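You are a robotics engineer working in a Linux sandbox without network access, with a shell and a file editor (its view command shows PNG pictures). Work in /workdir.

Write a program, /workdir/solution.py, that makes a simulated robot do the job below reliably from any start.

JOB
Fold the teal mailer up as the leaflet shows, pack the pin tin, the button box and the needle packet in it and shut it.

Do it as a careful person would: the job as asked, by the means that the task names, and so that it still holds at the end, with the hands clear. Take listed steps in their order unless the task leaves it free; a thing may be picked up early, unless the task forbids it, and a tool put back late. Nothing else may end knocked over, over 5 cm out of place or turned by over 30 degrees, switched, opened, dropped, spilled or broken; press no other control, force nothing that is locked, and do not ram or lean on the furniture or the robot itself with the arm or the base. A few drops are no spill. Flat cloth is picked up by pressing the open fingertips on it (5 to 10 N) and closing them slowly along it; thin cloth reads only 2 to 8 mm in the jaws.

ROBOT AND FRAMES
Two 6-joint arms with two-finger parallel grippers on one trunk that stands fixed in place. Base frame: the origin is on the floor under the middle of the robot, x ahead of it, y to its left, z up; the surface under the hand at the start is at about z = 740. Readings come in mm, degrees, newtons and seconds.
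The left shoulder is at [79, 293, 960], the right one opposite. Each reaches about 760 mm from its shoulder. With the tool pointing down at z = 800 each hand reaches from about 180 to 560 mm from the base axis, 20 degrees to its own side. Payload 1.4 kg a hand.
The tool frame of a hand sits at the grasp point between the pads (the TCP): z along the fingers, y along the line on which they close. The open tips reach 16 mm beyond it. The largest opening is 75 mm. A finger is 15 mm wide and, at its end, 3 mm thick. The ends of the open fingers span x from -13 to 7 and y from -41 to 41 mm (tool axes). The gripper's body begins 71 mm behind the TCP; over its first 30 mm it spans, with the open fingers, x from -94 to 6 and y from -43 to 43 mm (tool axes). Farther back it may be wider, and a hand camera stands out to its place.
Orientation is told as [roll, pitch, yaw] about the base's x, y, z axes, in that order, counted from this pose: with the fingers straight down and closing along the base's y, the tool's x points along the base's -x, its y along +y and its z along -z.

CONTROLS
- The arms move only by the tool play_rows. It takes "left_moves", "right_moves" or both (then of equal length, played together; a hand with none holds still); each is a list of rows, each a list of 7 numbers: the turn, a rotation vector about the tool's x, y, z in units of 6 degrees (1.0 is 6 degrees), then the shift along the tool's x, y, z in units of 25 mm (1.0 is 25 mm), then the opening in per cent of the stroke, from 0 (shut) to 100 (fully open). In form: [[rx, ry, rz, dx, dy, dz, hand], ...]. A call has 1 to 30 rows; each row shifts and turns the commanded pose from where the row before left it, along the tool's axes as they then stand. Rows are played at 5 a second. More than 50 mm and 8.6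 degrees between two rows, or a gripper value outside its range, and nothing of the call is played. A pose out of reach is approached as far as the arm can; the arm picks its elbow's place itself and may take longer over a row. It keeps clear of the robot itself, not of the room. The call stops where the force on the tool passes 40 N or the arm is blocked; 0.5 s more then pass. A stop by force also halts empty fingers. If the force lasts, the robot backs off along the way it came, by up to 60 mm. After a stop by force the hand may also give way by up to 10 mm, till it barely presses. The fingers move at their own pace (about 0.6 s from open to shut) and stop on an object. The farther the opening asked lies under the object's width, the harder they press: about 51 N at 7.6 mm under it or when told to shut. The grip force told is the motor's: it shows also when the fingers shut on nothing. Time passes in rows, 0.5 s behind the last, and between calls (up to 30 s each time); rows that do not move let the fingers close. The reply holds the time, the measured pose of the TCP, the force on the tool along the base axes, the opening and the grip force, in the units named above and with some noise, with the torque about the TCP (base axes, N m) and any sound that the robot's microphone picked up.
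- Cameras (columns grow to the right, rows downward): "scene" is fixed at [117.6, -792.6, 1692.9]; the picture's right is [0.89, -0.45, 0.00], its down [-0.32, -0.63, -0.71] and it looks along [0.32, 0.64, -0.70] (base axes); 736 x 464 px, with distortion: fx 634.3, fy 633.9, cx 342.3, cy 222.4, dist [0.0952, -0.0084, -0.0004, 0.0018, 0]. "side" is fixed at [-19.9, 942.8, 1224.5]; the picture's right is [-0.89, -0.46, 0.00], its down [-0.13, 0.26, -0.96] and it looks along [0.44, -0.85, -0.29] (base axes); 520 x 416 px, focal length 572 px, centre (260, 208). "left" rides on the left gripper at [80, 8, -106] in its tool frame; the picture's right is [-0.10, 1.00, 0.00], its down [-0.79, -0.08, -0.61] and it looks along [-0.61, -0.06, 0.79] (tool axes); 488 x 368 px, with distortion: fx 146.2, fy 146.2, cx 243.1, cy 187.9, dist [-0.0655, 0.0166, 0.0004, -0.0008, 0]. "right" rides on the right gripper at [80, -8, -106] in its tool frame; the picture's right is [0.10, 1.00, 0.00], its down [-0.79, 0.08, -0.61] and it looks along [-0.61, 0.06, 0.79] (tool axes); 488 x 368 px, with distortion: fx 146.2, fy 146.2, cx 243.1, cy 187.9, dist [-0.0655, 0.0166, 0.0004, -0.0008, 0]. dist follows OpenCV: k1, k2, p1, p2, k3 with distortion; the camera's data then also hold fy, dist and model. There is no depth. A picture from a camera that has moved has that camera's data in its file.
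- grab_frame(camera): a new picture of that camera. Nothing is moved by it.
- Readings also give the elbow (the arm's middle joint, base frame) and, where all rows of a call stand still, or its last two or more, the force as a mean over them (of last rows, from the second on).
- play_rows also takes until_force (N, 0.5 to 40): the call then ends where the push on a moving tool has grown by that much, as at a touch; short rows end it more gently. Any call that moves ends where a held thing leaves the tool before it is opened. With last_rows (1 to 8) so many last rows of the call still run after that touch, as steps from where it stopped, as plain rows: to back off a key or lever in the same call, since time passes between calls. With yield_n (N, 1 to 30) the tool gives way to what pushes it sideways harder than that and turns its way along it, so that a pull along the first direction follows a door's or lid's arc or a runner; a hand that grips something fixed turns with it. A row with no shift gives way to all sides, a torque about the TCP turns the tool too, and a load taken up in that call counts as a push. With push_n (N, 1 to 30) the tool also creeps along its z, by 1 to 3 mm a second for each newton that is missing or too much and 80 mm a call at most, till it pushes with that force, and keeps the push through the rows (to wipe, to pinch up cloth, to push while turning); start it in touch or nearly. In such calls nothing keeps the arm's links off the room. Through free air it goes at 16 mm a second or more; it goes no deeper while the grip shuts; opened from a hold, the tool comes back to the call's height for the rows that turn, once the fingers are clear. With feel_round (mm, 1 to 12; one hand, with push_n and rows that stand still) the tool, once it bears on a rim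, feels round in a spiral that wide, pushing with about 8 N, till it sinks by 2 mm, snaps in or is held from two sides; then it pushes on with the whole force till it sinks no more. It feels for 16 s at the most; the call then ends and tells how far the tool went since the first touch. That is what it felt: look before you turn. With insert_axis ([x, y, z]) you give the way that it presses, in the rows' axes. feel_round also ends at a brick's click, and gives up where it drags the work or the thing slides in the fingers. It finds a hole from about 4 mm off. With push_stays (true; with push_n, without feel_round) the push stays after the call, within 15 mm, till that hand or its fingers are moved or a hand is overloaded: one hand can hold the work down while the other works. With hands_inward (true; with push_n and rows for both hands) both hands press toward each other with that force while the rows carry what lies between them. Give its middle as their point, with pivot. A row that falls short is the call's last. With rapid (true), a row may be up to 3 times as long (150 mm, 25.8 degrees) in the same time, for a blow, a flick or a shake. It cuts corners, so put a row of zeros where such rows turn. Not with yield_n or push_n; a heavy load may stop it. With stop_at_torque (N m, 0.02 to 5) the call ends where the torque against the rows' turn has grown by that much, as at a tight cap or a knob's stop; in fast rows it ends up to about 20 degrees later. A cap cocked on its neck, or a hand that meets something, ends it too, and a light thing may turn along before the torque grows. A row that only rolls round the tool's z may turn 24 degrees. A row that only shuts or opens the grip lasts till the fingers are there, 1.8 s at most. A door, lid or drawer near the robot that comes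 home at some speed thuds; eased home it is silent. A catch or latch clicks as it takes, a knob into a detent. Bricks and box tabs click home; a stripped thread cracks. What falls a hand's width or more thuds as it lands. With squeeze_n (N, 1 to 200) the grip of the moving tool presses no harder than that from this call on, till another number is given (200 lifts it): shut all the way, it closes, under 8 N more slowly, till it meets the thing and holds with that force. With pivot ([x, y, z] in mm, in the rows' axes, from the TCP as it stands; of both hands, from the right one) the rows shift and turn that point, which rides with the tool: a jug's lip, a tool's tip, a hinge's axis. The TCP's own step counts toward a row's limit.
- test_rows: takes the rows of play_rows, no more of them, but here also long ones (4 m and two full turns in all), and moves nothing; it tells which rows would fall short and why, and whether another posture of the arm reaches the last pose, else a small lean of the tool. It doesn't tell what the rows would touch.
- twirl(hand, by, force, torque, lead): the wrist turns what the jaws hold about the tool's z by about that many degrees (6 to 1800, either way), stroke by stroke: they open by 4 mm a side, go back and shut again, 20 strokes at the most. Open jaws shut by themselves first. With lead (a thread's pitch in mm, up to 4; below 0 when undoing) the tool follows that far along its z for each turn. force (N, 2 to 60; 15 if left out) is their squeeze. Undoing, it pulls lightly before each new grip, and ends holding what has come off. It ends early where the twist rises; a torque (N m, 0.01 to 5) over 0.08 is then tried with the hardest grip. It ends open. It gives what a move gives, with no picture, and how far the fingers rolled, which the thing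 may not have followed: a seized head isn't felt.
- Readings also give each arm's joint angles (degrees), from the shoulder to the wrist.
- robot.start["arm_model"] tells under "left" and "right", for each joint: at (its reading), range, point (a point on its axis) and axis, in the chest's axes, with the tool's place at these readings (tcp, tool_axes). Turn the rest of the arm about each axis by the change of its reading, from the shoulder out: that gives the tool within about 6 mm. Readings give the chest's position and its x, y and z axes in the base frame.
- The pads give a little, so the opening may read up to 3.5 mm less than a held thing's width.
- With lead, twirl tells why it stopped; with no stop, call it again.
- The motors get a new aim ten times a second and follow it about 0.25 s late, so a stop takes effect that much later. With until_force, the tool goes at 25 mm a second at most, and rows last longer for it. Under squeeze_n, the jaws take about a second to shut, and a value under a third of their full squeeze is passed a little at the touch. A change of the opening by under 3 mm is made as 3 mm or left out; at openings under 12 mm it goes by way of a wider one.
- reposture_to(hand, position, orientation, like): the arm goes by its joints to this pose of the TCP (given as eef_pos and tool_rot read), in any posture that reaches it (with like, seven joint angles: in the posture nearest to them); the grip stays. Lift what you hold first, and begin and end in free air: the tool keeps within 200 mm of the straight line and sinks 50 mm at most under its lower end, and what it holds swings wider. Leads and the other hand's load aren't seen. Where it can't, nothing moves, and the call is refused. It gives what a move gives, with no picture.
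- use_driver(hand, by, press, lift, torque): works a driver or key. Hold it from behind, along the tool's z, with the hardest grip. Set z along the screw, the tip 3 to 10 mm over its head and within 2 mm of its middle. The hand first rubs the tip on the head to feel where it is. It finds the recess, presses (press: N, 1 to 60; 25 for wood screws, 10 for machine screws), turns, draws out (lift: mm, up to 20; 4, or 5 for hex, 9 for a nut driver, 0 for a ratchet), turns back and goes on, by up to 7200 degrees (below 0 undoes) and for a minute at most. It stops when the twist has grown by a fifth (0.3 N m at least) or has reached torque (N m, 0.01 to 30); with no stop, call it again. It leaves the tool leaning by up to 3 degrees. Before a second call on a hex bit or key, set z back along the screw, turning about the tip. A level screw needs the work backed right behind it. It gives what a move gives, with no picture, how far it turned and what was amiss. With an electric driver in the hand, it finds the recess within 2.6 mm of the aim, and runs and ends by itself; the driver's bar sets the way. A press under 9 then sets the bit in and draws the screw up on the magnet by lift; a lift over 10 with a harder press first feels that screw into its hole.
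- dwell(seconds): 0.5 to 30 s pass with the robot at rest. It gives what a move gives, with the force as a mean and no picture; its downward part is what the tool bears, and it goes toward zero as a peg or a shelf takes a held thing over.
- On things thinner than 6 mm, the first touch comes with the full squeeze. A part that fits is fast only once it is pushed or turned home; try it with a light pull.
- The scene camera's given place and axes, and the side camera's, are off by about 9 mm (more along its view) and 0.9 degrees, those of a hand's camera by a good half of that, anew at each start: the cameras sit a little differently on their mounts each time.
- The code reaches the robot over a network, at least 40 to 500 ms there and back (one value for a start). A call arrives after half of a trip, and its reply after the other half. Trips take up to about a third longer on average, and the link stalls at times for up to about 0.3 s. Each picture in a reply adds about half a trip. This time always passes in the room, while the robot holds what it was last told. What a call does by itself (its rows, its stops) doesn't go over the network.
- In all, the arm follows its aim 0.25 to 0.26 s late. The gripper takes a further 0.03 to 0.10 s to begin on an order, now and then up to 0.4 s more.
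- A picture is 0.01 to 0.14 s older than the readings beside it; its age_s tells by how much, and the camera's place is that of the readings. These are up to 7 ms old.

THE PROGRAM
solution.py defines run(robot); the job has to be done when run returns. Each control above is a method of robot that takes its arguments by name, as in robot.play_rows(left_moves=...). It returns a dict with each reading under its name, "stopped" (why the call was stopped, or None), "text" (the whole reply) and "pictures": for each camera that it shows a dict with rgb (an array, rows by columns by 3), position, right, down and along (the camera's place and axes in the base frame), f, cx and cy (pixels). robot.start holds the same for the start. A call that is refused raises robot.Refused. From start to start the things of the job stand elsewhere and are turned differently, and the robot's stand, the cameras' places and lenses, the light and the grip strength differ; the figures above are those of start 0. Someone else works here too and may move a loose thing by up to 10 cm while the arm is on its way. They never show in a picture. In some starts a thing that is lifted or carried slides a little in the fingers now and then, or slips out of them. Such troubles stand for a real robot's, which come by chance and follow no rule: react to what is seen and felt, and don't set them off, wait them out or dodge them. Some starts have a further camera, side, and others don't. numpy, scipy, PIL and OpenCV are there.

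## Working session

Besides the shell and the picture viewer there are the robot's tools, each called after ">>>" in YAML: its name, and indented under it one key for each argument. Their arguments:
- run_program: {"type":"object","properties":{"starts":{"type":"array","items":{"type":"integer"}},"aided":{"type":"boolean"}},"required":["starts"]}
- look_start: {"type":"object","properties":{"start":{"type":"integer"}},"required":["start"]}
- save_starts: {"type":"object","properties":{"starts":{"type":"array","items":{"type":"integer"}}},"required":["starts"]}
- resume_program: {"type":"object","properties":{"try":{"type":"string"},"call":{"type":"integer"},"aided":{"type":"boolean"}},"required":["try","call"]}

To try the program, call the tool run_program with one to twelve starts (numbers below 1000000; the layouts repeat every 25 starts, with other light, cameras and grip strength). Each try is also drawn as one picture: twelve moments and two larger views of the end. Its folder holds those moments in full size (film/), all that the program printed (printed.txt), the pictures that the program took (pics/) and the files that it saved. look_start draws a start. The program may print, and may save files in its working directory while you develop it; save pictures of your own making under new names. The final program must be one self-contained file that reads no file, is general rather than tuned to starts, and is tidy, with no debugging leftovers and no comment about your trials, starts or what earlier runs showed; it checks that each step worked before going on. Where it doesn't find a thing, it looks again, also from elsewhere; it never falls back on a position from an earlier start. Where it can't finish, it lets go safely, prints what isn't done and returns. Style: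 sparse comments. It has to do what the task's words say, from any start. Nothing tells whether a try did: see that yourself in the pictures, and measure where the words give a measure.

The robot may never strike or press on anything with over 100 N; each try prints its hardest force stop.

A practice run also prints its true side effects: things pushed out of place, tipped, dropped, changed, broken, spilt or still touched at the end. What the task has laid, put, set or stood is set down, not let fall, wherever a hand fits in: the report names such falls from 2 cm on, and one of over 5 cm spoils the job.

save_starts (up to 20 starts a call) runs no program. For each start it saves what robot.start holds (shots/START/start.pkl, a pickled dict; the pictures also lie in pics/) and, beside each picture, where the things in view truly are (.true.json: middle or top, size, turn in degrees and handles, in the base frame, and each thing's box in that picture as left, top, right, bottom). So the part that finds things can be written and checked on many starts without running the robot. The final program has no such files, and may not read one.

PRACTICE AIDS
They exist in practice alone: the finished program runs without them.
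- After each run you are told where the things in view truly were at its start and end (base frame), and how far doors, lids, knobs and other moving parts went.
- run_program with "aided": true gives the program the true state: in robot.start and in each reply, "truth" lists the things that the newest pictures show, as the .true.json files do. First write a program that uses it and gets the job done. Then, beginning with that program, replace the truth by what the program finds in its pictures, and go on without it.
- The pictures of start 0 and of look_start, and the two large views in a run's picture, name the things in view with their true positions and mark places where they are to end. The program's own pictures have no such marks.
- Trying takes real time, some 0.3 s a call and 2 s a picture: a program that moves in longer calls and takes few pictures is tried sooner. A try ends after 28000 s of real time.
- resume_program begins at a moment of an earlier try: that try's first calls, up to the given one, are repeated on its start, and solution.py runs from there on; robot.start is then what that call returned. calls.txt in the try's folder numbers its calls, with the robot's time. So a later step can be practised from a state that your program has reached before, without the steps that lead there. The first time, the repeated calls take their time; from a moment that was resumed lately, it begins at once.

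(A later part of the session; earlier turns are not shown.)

```bash
cd /workdir; ls; cat solution.py; cat exp.py
```

```text
__pycache__
dry.py
exp.py
geo.py
kin.py
lg
pics
runs
shots
solution.py
start0
steps.py
steps2.py
tmp
tools.py
vis.py
import sys; sys.path.insert(0,'/workdir')
from steps2 import *
START=16
@guarded
def run(robot):
    g=Rig(robot,START); g.set(at=(380,-84,176),back=84,lid=-38,front=84,bearL=-24,bearR=-24)
    home(g,'left'); home(g,'right'); g.cmd={h:read_pose(g.r,h) for h in SG}
    take_wall(g,'left'); carry(g,'left',(410,-30,90)); g.set(panels=True)
    ear(g,'right',-1,-6); ear(g,'right',1,-24); home(g,'right'); let_go(g,'left'); grip_hold(g,'right')
    ear(g,'left',-1,-6); ear(g,'left',1,-24); g.move('left',up(g.aim['left'],70),tag=None)
    side(g,'left'); home(g,'left'); let_go(g,'right'); grip_hold(g,'left')
    side(g,'right'); g.pic('right')
    b=g.ang['back']; take_lid(g,'right',b,b+g.ang['lid']); let_go(g,'left')
    wing(g,'left'); home(g,'left'); drop_lid(g,'right'); g.pic('scene')
    b=g.ang['back']; take_lid(g,'left',b,b+g.ang['lid'])
    wing(g,'right'); home(g,'right'); drop_lid(g,'left'); g.pic('scene'); log(g.ang)
import sys,pickle,copy; sys.path.insert(0,'/workdir/tmp')
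from vis import *
np.set_printoptions(precision=1,suppress=True,linewidth=220)
LOG=open('log.txt','w')
def log(*a): print(*a,file=LOG,flush=True)
def unit(v): v=np.asarray(v,float); return v/np.linalg.norm(v)
SHORT={'front wall':'front','back wall':'back','lid':'lid','tuck flap':'tuck'}
for s_,S_ in(('left','L'),('right','R')): SHORT.update({s_+' front ear':'fear'+S_,s_+' back ear':'bear'+S_,s_+' outer wall':'outer'+S_,s_+' wall top':'top'+S_,s_+' inner wall':'inner'+S_,s_+' lid wing':'wing'+S_})
DUMP=[]; STATE={}
class Abort(Exception): pass
def guarded(f):
    def run(robot):
        try: f(robot)
        except Abort: pass
        pickle.dump(STATE,open('state.pkl','wb'))
    return run
class Rig:
    def __init__(s,robot,start=None):
        x=[t for t in robot.start['truth'] if t['name']=='teal mailer'][0]['centre'][0]
        s.start=start=start or min({4:412,7:447,16:381}.items(),key=lambda k:abs(k[1]-x))[0]
        s.robot=robot; s.r=robot.start; s.H=('left','right'); s.n=0
        st=pickle.load(open(f'/workdir/shots/{start}/start.pkl','rb'))
        s.ch={h:Chain(st,h) for h in s.H}; s.cmd={h:read_pose(s.r,h) for h in s.H}; s.g={h:100 if s.r[h+'_gripper_width']>70 else 0 for h in s.H}
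        c=pickle.load(open('/workdir/tmp/cal0.pkl','rb')); s.cal={h:c[start,h] for h in s.H}
        s.dry=robot.dry is True
        if s.dry: s.cal={h:np.zeros(12) for h in s.H}
        s.ang={}; s.held={}; s.upd(s.r); s.aim={h:s.true(h) for h in s.H}
        if not s.dry:
            import glob
            for f in sorted(glob.glob('/workdir/runs/*/state.pkl'))[::-1]:
                st=next((v for k,v in pickle.load(open(f,'rb')).items() if np.abs(np.subtract(k,s.key())*[9,5,1,1,1,1,1,1]).max()<1.5),None)
                if st: s.cmd,s.g,s.held,s.aim,s.ang=st; log('state from',f[-30:]); break
    def key(s): return (s.start,round(s.r['t'],1),*np.round(s.r['left_eef_pos']),*np.round(s.r['right_eef_pos']))
    def keep(s):
        if not s.dry: STATE[s.key()]=copy.deepcopy((s.cmd,s.g,s.held,s.aim,s.ang))
    def upd(s,r):
        for t in r.get('truth',[]):
            if t['name']=='teal mailer': s.B=pose(rot([0,0,1],t['yaw']),[*t['centre'][:2],741.5]); s.m=t
            elif t['name'][12:] in SHORT: s.ang[SHORT[t['name'][12:]]]=t['now']
    def q(s,h): return np.radians(np.array(s.r[h+'_joint angles'])[J])
    def true(s,h):
        q=s.q(h); return s.ch[h].fk(q+np.radians(s.cal[h][6:]))@inv(s.ch[h].fk(q))@read_pose(s.r,h)
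    def tocmd(s,h,T):
        q,e=s.ch[h].ik(T,s.q(h))
        return s.ch[h].fk(q-np.radians(s.cal[h][6:]))@inv(s.ch[h].fk(q))@T
    def load(s,h,T,F,at=(0,0,16)):
        if s.dry: return T
        ch=s.ch[h]; q,_=ch.ik(T,s.q(h)); T0,ax,pt,_=ch.fk(q,True)
        tau=np.cross(ax,apply(T,at)-pt)@np.array(F,float)/1000
        return ch.fk(q+np.radians(tau/[5,5,4,.25,.25,.2]))@inv(T0)@T
    def tool(s,tip,z,x,at=(0,0,16)):
        z=unit(z); x=unit(x-z*np.dot(x,z)); R=np.c_[x,np.cross(z,x),z]
        return s.B@pose(R,np.asarray(tip,float)-R@at)
    def move(s,h,Ts,g=None,**kw): s.both({h:Ts},{} if g is None else {h:g},**kw)
    def both(s,P,G={},step=20,tag='',rest=1,soft=False,**kw):
        P={h:[T] if isinstance(T,np.ndarray) else T for h,T in P.items()}; rows={h:[] for h in P}; N=len(next(iter(P.values())))
        W={h:(list(G[h]) if np.ndim(G[h]) else [G[h]]*N) if h in G else [s.g[h]]*N for h in P}
        for h in P:
            if h in G and not np.ndim(G[h]): s.g[h]=G[h]
        for k in range(N):
            C={h:s.tocmd(h,P[h][k]) for h in P}
            n=int(max(max(np.linalg.norm(C[h][:3,3]-s.cmd[h][:3,3])/step,np.degrees(np.linalg.norm(logr(s.cmd[h][:3,:3].T@C[h][:3,:3])))/min(8,step*.7)) for h in P))+1
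            for h in P:
                Q=[interp(s.cmd[h],C[h],i/n) for i in range(n+1)]; rows[h]+=[row(Q[i],Q[i+1],s.g[h]+(W[h][k]-s.g[h])*(i+1)/n) for i in range(n)]; s.cmd[h]=C[h]; s.g[h]=W[h][k]
        for h in P: rows[h]+=[[0]*6+[s.g[h]]]*rest; s.aim[h]=P[h][-1]
        stop=None
        for i in range(0,len(rows[h]),30):
            s.r=s.robot.play_rows(**{h+'_moves':rows[h][i:i+30] for h in P},**kw); s.upd(s.r)
            if s.dry and s.robot.bad: f=sys._getframe(1); f=f.f_back if f.f_code.co_name=='move' else f; print('line',f.f_lineno,tag,s.robot.bad)
            if s.r['stopped'] or 'short' in s.r['text']:
                stop=str(s.r['stopped'])+str([l for l in s.r['text'].split('\n') if 'short' in l]); log('  STOP',stop[:230])
                for h in P: s.cmd[h]=read_pose(s.r,h)
                break
        if not stop and not s.dry: DUMP.append({h:(s.cmd[h].copy(),s.r[h+'_joint angles'],s.r[h+'_contact_force'],s.r[h+'_wrist_torque'],read_pose(s.r,h),tag,rest) for h in s.H})
        s.keep(); f=lambda v:','.join(f'{x:.0f}' for x in v)
        if tag is not None or stop:
            out=[]
            for h in P:
                T=inv(s.B)@s.true(h); A=inv(s.B)@P[h][-1]
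                out+=[h[0],f(apply(A,[0,0,16])),'d',f(apply(T,[0,0,16])-apply(A,[0,0,16])),'F',f(s.B[:3,:3].T@s.r[h+'_contact_force']),f"w{s.r[h+'_gripper_width']}/{s.r[h+'_finger_force']:.0f}" if .5<s.r[h+'_gripper_width']<70 else '']
            snd=[l[:80] for l in s.r['text'].split('\n') if 'sound' in l or 'hear' in l or 'click' in l]
            m=[int(v) for v in (*s.m['centre'][:2],s.m['yaw'],s.m['tilt'])]; mm=f(m) if m!=getattr(s,'lastm',None) else ''; s.lastm=m
            log(f"{s.r['t']:.0f}",tag,*out,snd or '',s.angs(),mm)
        if stop and not soft: raise Abort
    def pic(s,c):
        r=s.robot.grab_frame(camera=c); s.upd(r); return r['pictures'][c]
    def set(s,at=None,panels=False,**a):
        if not s.dry: return
        s.ang.update(a)
        if at: s.B=pose(rot([0,0,1],at[2]),[*at[:2],741.5])
        if panels: s.robot.F=lambda:frames(s.B,s.ang)
    def angs(s):
        last=getattr(s,'last',{}); out={k:v for k,v in s.ang.items() if abs(v-last.get(k,0))>0.7}; s.last={**last,**out}
        return ' '.join(f'{k}={v:.0f}' for k,v in out.items())
    def wait(s,t):
        s.r=s.robot.dwell(seconds=t); s.upd(s.r); s.keep(); log('wait',t,s.angs())
D=np.array([0,0,-1.]); X=np.array([1.,0,0]); Y=np.array([0,1.,0]); Z=-D
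def lean(dx=0,dy=0):
    return -unit([np.tan(np.radians(dx)),np.tan(np.radians(dy)),1])
def cs(a): return np.cos(np.radians(a)),np.sin(np.radians(a))
def up(T,z): return pose(np.eye(3),[0,0,z])@T
def place(x,y,yaw): return pose(rot(Z,yaw),[x,y,741.5])
def wtool(tip,z,x,at=(0,0,16)):
    z=unit(z); x=unit(x-z*np.dot(x,z)); R=np.c_[x,np.cross(z,x),z]
    return pose(R,np.asarray(tip,float)-R@at)
```

```bash
cd /workdir; cat steps.py; cat steps2.py
```

```text
from exp import *
SG={'left':1,'right':-1}
def drag(g,to,depth):
    B0=g.B.copy(); B1=place(*to); Bm=interp(B0,B1,.5)
    L={h:np.array([0,20,1.5])+Bm[:3,:3].T@[0,90*SG[h],0] for h in SG}
    V={h:unit(apply(B1,L[h])-apply(B0,L[h]))*10 for h in SG}
    def P(t,dz): return {h:wtool(apply(interp(B0,B1,t),L[h])+Z*dz,lean(V[h][0]-12,V[h][1]+(18 if h=='left' else -8)),-X) for h in SG}
    g.both(P(0,70),{h:0 for h in SG},tag=None); g.both(P(0,8),tag=None); g.both(P(0,-depth),step=4,tag='press')
    Q=[P(t,-depth) for t in np.linspace(.1,1,10)]
    g.both({h:[q[h] for q in Q] for h in SG},step=10,tag='drag')
    g.both(P(1,12),step=6,tag=None); g.both(P(1,100),tag='dragged'); g.set(at=to)
def hold(g,h,T,w=0,N=14):
    g.move(h,up(T,70),w,tag=None); g.move(h,up(T,8),tag=None); g.move(h,up(T,-4),step=5,tag='touch')
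    g.held=getattr(g,'held',{}); g.held[h]=T if g.dry else g.true(h)
    g.move(h,g.load(h,g.held[h],[0,0,-N],(7,0,16)),step=6,tag='hold')
def release(g,h,z=90):
    g.move(h,g.held[h],step=6,rest=0,tag=None); g.move(h,up(g.held[h],z),tag=None)
def lift(g,h,key,hinge,n,L,zdir,xdir,angs,pre):
    hinge=np.array(hinge,float); n=np.array(n,float)
    def W(a,r,dz=0):
        c,s=cs(a); return g.tool(hinge+n*(r*c+3)+Z*(r*s-1.5+dz),zdir,xdir)
    for k in range(3):
        g.move(h,W(0,L+5,40),0,tag=None); g.move(h,W(0,L+5,8),0,tag=None); g.move(h,W(0,L+5,-4),0,step=4,tag='land')
        g.move(h,[W(0,L-pre,-3),W(0,L-pre,0)],0,step=3,rest=0,tag='pre')
        g.move(h,[W(a,L-pre) for a in angs],0,step=12,rest=0,tag='arc')
        g.move(h,W(angs[-1],L+20,5),0,step=12,tag='off')
        if g.ang.get(key,9)>5: break
def tipb(g,h): return apply(inv(g.B)@g.true(h),[0,0,16])
def chain_end(Ls,angs):
    a=np.radians(np.cumsum(angs)); return np.array([np.cos(a)@Ls,np.sin(a)@Ls]),a[-1]
class Plane:
    def __init__(s,g,hinge,n,xdir,side=0): s.side=side; s.g=g; s.o=np.array(hinge,float); s.n=np.array(n,float); s.x=xdir
    def __call__(s,u,z,ln,at=(7,0,16)):
        c,sn=cs(ln); return s.g.tool(s.o+s.n*u+Z*z,-Z*c-s.n*sn,s.x,(0,0,0))@pose(rot(Y,-s.side),[0,0,0])@pose(np.eye(3),-np.array(at))
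    def uz(s,h): p=tipb(s.g,h)-s.o; return np.array([p@s.n,p[2]])
def raise_edge(g,h,W,Ls,path,pre):
    L=sum(Ls)+3; n=g.B[:3,:3]@W.n
    g.move(h,W(L+6,40,0),0,tag=None); g.move(h,W(L+6,6,0),0,tag=None); g.move(h,W(L+6,-5.5,0),0,step=4,tag='land')
    g.move(h,[g.load(h,W(L,z,0),-n*pre) for z in(-4.5,-1)],0,step=3,rest=0,tag='pre')
    Ts=[]
    for angs,ln in path:
        (u,z),a=chain_end(Ls,angs); f=pre*np.interp(np.degrees(a),[25,60],[1,.35])
        Ts.append(g.load(h,W(u+3,z-1.5,ln),-f*(n*np.cos(a)+Z*np.sin(a)*.5)))
    g.move(h,Ts,0,step=12,rest=0,tag='arc')
def on_wall(b,r=44): c,s=cs(b); return r*c+4*s,r*s-4*c
def push_wall(g,h,W,arc,b,ln,wait=8):
    g.move(h,[W(*on_wall(a),l) for a,l in arc],0,step=10,tag='push')
    want=np.array(on_wall(b)); aim=want.copy(); c,s=cs(b); n=np.array([-s,c])
    for k in range(4):
        g.move(h,W(*aim,ln),0,step=6,tag='over')
        e=(want-W.uz(h))@n
        if e<1 or g.dry: break
        aim+=n*e
    g.wait(wait)
def on_lid(W,b,lam,s=76,dz=0):
    (u,z),_=chain_end([55,s],[b,lam-b]); return W(u,z+dz,90-lam)
def grip_lid(g,h,W):
    b=5; lam=19
    def P(s):
        (u,z),_=chain_end([55,76],[b,lam-b]); e=max(lam,27); c,sn=cs(e); return W(u+c*s,z+sn*s,90-e)
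    g.move(h,P(85),66,tag=None); g.move(h,P(0),step=12,tag='around'); g.move(h,P(0),0,rest=4,tag='grip')
    return b,lam
def fold_back(g,h,W,b0,lam0,b,lam=60):
    g.move(h,[on_lid(W,x,np.interp(x,[b0,70],[max(lam0,27),lam]),dz=-1) for x in np.linspace(b0+10,135,9)],step=10,tag='fold')
    aim=b
    for k in range(4):
        g.move(h,on_lid(W,b,lam,76-(aim-b)*np.radians(55)),step=5,tag='over')
        c,s=cs(lam); H=W.uz(h)-76*np.array([c,s]); got=180-np.degrees(np.arcsin(H[1]/55)); log('  got',round(got,1),H)
        if b-got<1 or g.dry: break
        aim+=b-got
    g.wait(8)
def home(g,h): g.move(h,wtool([330,230*SG[h],930],D,-X),tag=None)
def carry(g,h,to):
    W=Plane(g,[0,46.5,0],Y,X,28); g.move(h,[on_lid(W,100,60),on_lid(W,110,85)],step=12,tag='upright')
    B0=g.B.copy(); L=inv(B0)@g.aim[h]
    g.move(h,[interp(B0,place(*to),t)@L for t in np.linspace(.1,1,10)],step=12,tag='carry'); g.set(at=to)
    g.move(h,g.aim[h],100,rest=4,tag='open'); g.move(h,g.aim[h]@pose(np.eye(3),[0,0,-85]),tag='up')
def drag2(g,to,L,N=12):
    B0=g.B.copy(); B1=place(*to)
    def P(t,dz,f=0):
        out={}
        for h in SG:
            p=np.array([*L[h],1.5]); v=unit(apply(interp(B0,B1,t+.05),p)-apply(interp(B0,B1,t-.05),p))
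            T=wtool(apply(interp(B0,B1,t),p)+Z*dz,lean(-8,12*SG[h]),-X); out[h]=g.load(h,T,f*(-Z*N+v*2.5)) if f else T
        return out
    g.both(P(0,70),{h:0 for h in SG},tag=None); g.both(P(0,8),tag=None); g.both(P(0,-3),step=4,tag='touch')
    Q=[P(t,0,1) for t in np.linspace(0,1,10)]
    g.both({h:[q[h] for q in Q] for h in SG},step=10,tag='drag')
    g.both(P(1,12),step=6,tag=None); g.both(P(1,100),tag='dragged'); g.set(at=to)
def tuck_lift(g,h,W,pre=8):
    Ls=[55,89.8,48.7]; L=sum(Ls)+3
    g.move(h,W(L+6,40,0),0,tag=None); g.move(h,W(L+6,6,0),0,tag=None); g.move(h,W(L+6,-5.5,0),0,step=4,tag='land')
    g.move(h,[W(L-pre,-4.5,0),W(L-pre,-1.5,0)],0,step=3,rest=0,tag='pre')
    Ts=[]
    for t,l in((8,8),(18,22),(30,35),(45,45),(60,48),(75,48)):
        (u,z),a=chain_end(Ls,np.array([.48,.39,.13])*t); Ts.append(W(u+3-pre*np.cos(a),z-1.5-pre*np.sin(a),l))
    g.move(h,Ts,step=12,rest=0,tag='arc')
    g.move(h,[W(150,125,48),W(195,85,52),W(225,75,55)],step=14,tag='off')
def back_wall(g,side=10):
    g.move('right',g.tool([0,200,110],D,X),0,tag=None)
    hold(g,'left',g.tool([0,-25,1.5],lean(0,-28),X)); g.pic('right')
    h='right'; W=Plane(g,[0,46.5,0],Y,X,side)
    tuck_lift(g,h,W)
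    if not g.dry and g.ang['lid']<6: raise Abort
    b,lam=grip_lid(g,h,W); fold_back(g,h,W,b,lam,152,75)
    g.move(h,[on_lid(W,x,l) for x,l in((130,70),(110,60),(88,50))],step=10,tag='back'); g.set(back=84,lid=-35)
    release(g,'left',130)
    return W
def push(g,h,legs,f=2,at=(0,0,16),tag='push',tries=4,tol=1):
    for i,leg in enumerate(legs):
        T,n=leg[-1]; c=(apply(g.load(h,T,n,at),at)-apply(T,at))@n
        for k in range(tries if i==len(legs)-1 else 1):
            g.move(h,[g.load(h,T,f*n,at) for T,n in (leg if k==0 else leg[-1:])],step=8,rest=0,tag=f'{tag} f{f:.1f}')
            e=(apply(T,at)-apply(g.true(h),at))@n
            if g.dry: break
            f=np.clip(f+.8*e/c,0,25)
            if e<tol: break
def front_grip(g,x=25):
    B0=g.B.copy(); G=g.aim['right']; piv=np.array([0,46.5,0]); R=rot(X,-14)
    h='left'; V=Plane(g,[x,-46.5,0],-Y,X,0); A=(0,0,16)
    def P(u,z,ln): return B0@inv(g.B)@V(u,z,ln,A)
    def grip(a,dz=-2,r=30): c,s=cs(a); return P(r*c,r*s+dz,90-a)
    if g.r['left_gripper_width']<1 or g.dry:
        g.move(h,P(100,90,62),80,tag=None)
        g.move('right',B0@pose(R,piv-R@piv+Z*36)@inv(B0)@G,step=8,tag='tip')
        g.move(h,[P(90,44,62),P(28,44,62)],step=12,tag='around'); g.move(h,g.aim[h],0,rest=4,tag='grip')
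        g.both({'right':G,h:grip(30,0)},step=8,tag='lower')
    g.move('right',G,66,rest=3,tag='open'); g.move('right',G@pose(np.eye(3),[0,0,-90]),tag='away')
    g.move(h,[grip(a,0) for a in range(40,91,10)],step=12,tag='roll'); g.wait(2)
    g.move(h,[grip(a,0) for a in(70,52)],step=12,tag='unroll'); g.move(h,g.aim[h],35,rest=3,tag='open')
    g.move(h,grip(52,0,85),tag='out'); g.set(front=45)
def front_over(g,x=25,b=150):
    h='left'; V=Plane(g,[x,-46.5,0],-Y,X,0); A=(0,0,16)
    def face(a,r=44,ln=52):
        c,s=cs(a); return V(r*c+3*s,r*s-3*c,ln,A),g.B[:3,:3]@[0,s,c]
    g.move(h,V(75,50,52,A),0,tag=None)
    g.move('right',g.tool([x,40,190],lean(0,7),X),0,tag=None)
    hold(g,'right',g.tool([x,13,1.5],lean(0,7),X),N=20)
    push(g,h,[[face(a) for a in leg] for leg in((30,50,70),(85,100),(115,130),(140,b))]); g.wait(8)
    g.move(h,[face(a)[0] for a in (130,105,80)]+[V(50,90,45,A)],step=12,tag='off'); g.set(front=88,panels=True)
    release(g,'right',130)
def wall_grip(g,s,x=30,z=30,ln=38,tilt=0):
    return g.tool([s*x,-46.5,0],D,s*X,(0,0,0))@pose(rot(X,-s*tilt),[0,0,0])@pose(rot(Y,-ln),[0,0,-z])@pose(np.eye(3),[0,0,-16])
def take_wall(g,h):
    s=-SG[h]; T=wall_grip(g,s)
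    g.move(h,up(T,110),45,tag=None); g.move(h,T,step=12,tag='astride'); g.move(h,T,0,rest=4,tag='grip'); g.held[h]=inv(g.B)@T
def carry(g,h,to):
    B0=g.B.copy(); L=g.held[h]
    g.move(h,[interp(B0,place(*to),t)@L for t in np.linspace(.1,1,10)],step=12,tag='carry'); g.set(at=to)
    g.held[h]=g.aim[h]; g.move(h,g.load(h,g.aim[h],[0,0,-8]),step=6,tag='press')
def ear(g,h,t,a0,b=155,ln=48):
    s=-SG[h]
    def P(a,r=30,dz=0):
        c,sn=cs(a); e=np.array([s*c,-t*sn,0]); m=np.array([-s*sn,-t*c,0])
        return g.tool(np.array([75*s,46.5*t,20+dz])+r*e-(1.5+3*abs(c)+5*abs(sn))*m,lean(s*ln,0),s*X),g.B[:3,:3]@m
    g.move(h,[P(a0-15,70,50)[0],P(a0-15,60)[0],P(a0-15,34)[0]],0,tag='behind')
    push(g,h,[[P(a) for a in leg] for leg in((a0,20,45,70),(90,110),(125,140),(b,))],f=1.5,tag='ear'); g.wait(8)
    g.move(h,[P(a)[0] for a in(130,100,75)]+[P(45,55,10)[0]],step=12,tag='off')
    g.set(**{('fear' if t<0 else 'bear')+('R' if s>0 else 'L'):90})
def let_go(g,h):
    T=g.held[h]; g.move(h,T,step=6,rest=0,tag=None); g.move(h,T,40,rest=3,tag=None); g.move(h,up(T,110),tag='let go'); home(g,h)
def grip_hold(g,h):
    take_wall(g,h); g.held[h]=g.aim[h]; g.move(h,g.load(h,g.aim[h],[0,0,-8]),step=6,tag='press')
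def side(g,h,y=-12):
    s=-SG[h]; o='left' if h=='right' else 'right'; B0=g.B.copy(); H=g.held[o]
    def P(x,z,ln,w,f=1):
        c,sn=cs(ln); return B0@inv(g.B)@g.tool([s*(x+f*(w/2+1.5)*c),y,z-f*(w/2+1.5)*sn],lean(s*ln,0),-Y)
    def pt(psi,tau,r=33):
        (u,z),a=chain_end([55.1,6.8,r],[psi,tau/2,tau/2]); return 78.3+u+3*np.sin(a),z-3*np.cos(a)
    g.move(h,P(235,50,55,0),0,tag=None); g.move(o,up(H,26),step=8,tag='lift')
    g.move(h,[P(215,8,55,0),P(175,7,55,0)],step=12,tag='under')
    g.both({o:[H,g.load(o,H,[0,0,-8])],h:[P(*pt(12,6),55,0)]*2},step=8,tag='lower')
    for leg in ([(30,14,55,0),(45,20,56,10)],[(60,28,58,35),(75,36,58,50)],[(88,45,58,52)]):
        g.move(h,[P(*pt(a,b),l,w) for a,b,l,w in leg],[w/.75 for *_,w in leg],step=10,tag='rise'); g.pic(h); log('   ',g.angs())
    for leg in ([(40,45,52),(38,30,50)],[(36,15,46),(34,0,40)],[(25,0,34),(16,0,28)]):
        g.move(h,[P(80,z,l,w,-1) for z,l,w in leg],[w/.75 for *_,w in leg],step=8,tag='roll'); g.pic(h); log('   ',g.angs())
    g.move(h,[P(80,16,0,w,-1) for w in(20,12,10)],[20/.75,12/.75,0],step=4,rest=4,tag='pinch'); g.pic(h); log('   ',g.angs(),g.r['text'][-300:])
    g.move(h,g.aim[h],35,rest=3,tag='open'); g.move(h,up(g.aim[h],90),tag='out'); g.pic(h); log('   ',g.angs())
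from steps import *
OTHER={'left':'right','right':'left'}; LR={1:'R',-1:'L'}
def take_wall(g,h):
    T=wall_grip(g,SG[h])
    g.move(h,up(T,110),45,tag=None); g.move(h,T,step=12,tag='astride'); g.move(h,T,0,rest=4,tag='grip'); g.held[h]=inv(g.B)@T
def grip_hold(g,h):
    take_wall(g,h); g.held[h]=g.aim[h]; g.move(h,g.load(h,g.aim[h],[0,0,-8]),step=6,tag='press')
def shift(g,h,to):
    g.move(h,g.held[h],step=6,rest=0,tag=None); g.held[h]=inv(g.B)@g.held[h]; carry(g,h,to)
def home(g,h): g.move(h,wtool([360,230*SG[h],930],D,-X+Y*SG[h]),tag=None)
def let_go(g,h):
    T=g.held[h]; g.move(h,T,step=6,rest=0,tag=None); g.move(h,T,40,rest=3,tag=None); g.move(h,up(T,100),tag='let go'); home(g,h)
def ear(g,h,t,a0,b=155,ln=52):
    s=SG[h]
    def P(a,r=31,dz=0):
        c,sn=cs(a); e=np.array([s*c,-t*sn,0]); m=np.array([-s*sn,-t*c,0]); z=np.interp(a,[60,120],[20,14])
        return g.tool(np.array([75*s,46.5*t,z+dz])+r*e-(1.5+3*abs(c)+5*abs(sn))*m,lean(s*ln,-t*np.interp(a,[60,120],[0,12])),s*X),g.B[:3,:3]@m
    g.move(h,[P(a0-15,70,70)[0],P(a0-15,60,5)[0],P(a0-18,34)[0]],0,tag='behind')
    push(g,h,[[P(a) for a in leg] for leg in((a0,20,45,70),(90,110),(125,140),(b,))],f=1.5,tag='ear'); g.wait(8)
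    g.move(h,[P(a,31,4)[0] for a in(130,100,75)]+[P(45,55,10)[0]],step=12,tag='off')
    g.set(**{('fear' if t<0 else 'bear')+LR[s]:90})
def side(g,h,y=12):
    s=SG[h]; o=OTHER[h]; B0=g.B.copy(); H=g.held[o]
    def P(x,z,ln,w,f=1):
        c,sn=cs(ln); return B0@inv(g.B)@g.tool([s*(x+f*(w/2+1.5)*c),y,z-f*(w/2+1.5)*sn],lean(s*ln,0),Y)
    def pt(psi,tau,r=33):
        (u,z),a=chain_end([55.1,6.8,r],[psi,tau/2,tau/2]); return 78.3+u+3*np.sin(a),z-3*np.cos(a)
    g.move(h,P(212,50,45,0),0,tag=None); g.move(o,up(H,32),step=8,tag='lift')
    g.move(h,[P(208,5,45,0),P(178,5,48,0)],step=12,tag='under')
    g.both({o:[H,g.load(o,H,[0,0,-8])],h:[P(*pt(12,6),52,0)]*2},step=8,tag='lower')
    L=[(30,14,55,0),(45,20,56,10),(60,28,58,35),(75,36,58,50),(88,45,58,52)]
    g.move(h,[P(*pt(a,b),l,w) for a,b,l,w in L],[w/.75 for *_,w in L],step=10,tag='rise')
    L=[(40,45,52),(38,30,50),(36,15,46),(34,0,40),(25,0,34),(18,0,28)]
    g.move(h,[P(80,z,l,w,-1) for z,l,w in L],[w/.75 for *_,w in L],step=8,tag='roll')
    g.move(h,[P(81,18,0,w,-1) for w in(22,16)],[22/.75,16/.75],step=4,rest=2,tag='w16')
    g.move(h,P(81,18,0,10,-1),0,rest=6,squeeze_n=10,tag='pinch')
    g.move(h,P(81,8,0,10,-1),0,step=3,tag='drag')
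    g.move(h,P(81,10,0,10,-1),25/.75,rest=3,squeeze_n=200,tag='open'); g.move(h,up(g.aim[h],70),tag='out')
    T=g.tool([s*74,5,57],lean(s*8,0),Y)
    g.move(h,up(T,20),0,tag=None); g.move(h,up(T,3),tag=None); g.move(h,g.load(h,T,[0,0,-14]),step=4,tag='press'); g.move(h,up(T,70),tag='up')
    g.set(**{k+LR[s]:90 for k in('outer','top','inner')})
def lid_frame(b,lam):
    c,s=cs(b); return pose(rot(X,lam),[0,46.5+55*c,55*s])
def ltool(g,L,tip,z,x): return g.tool(apply(L,tip),L[:3,:3]@z,L[:3,:3]@x)
def lid_grip(g,h,L,back=0,l=40):
    s=SG[h]; c,sn=cs(l); a=np.array([s*sn,c,0]); return ltool(g,L,np.array([s*32,66,0])+back*a,-a,s*X)
def take_lid(g,h,b,lam):
    L=lid_frame(b,lam)
    g.move(h,up(lid_grip(g,h,L,85),30),90,tag=None); g.move(h,[lid_grip(g,h,L,85),lid_grip(g,h,L)],step=14,tag='astride'); g.move(h,g.aim[h],0,rest=4,tag='grip')
    if g.dry and hasattr(g.robot,'F'): del g.robot.F
    g.move(h,[lid_grip(g,h,lid_frame(b+(88-b)*t,lam+(88-lam)*t)) for t in np.linspace(.2,1,5)],step=12,tag='raise'); g.set(back=88,lid=0,panels=True)
    g.held[h]=g.aim[h]; g.move(h,g.load(h,g.aim[h],[0,0,-5]),step=6,tag='press')
def drop_lid(g,h):
    T=g.held[h]; g.move(h,T,step=6,rest=0,tag=None); g.move(h,T,70,rest=3,tag=None); g.move(h,T@pose(np.eye(3),[0,0,-90]),tag='let go'); home(g,h)
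def wing(g,h,b=160):
    s=SG[h]; o=OTHER[h]; L=lid_frame(88,88)
    def P(a,r=34):
        c,sn=cs(a); e=np.array([s*c,0,sn]); m=np.array([-s*sn,0,c])
        return ltool(g,L,np.array([67*s,52,0])+r*e-(1.5+3*abs(c)+5*abs(sn))*m,-unit([s*1.2,1,np.interp(a,[60,130],[0,.3])]),s*X),g.B[:3,:3]@L[:3,:3]@m
    g.move(h,[up(P(-15,80)[0],50),P(-20,65)[0],P(-22,36)[0]],0,tag='behind')
    push(g,h,[[P(a) for a in leg] for leg in((0,20,45,70),(90,110),(125,140),(b,))],f=2,tag='wing'); g.wait(8)
    log('   holder off',apply(inv(g.B)@g.true(o),[0,0,16])-apply(inv(g.B)@g.held[o],[0,0,16]))
    g.move(h,[P(a)[0] for a in(130,100,75)]+[P(45,60)[0]],step=12,tag='off'); g.set(**{'wing'+LR[s]:95})
def tuck_pose(g,h,b,lam,beta,r=14,x=0):
    L=lid_frame(b,lam)@pose(rot(X,beta),[0,89.8,0]); return ltool(g,L,[x,r,0],-Y,SG[h]*X)
```

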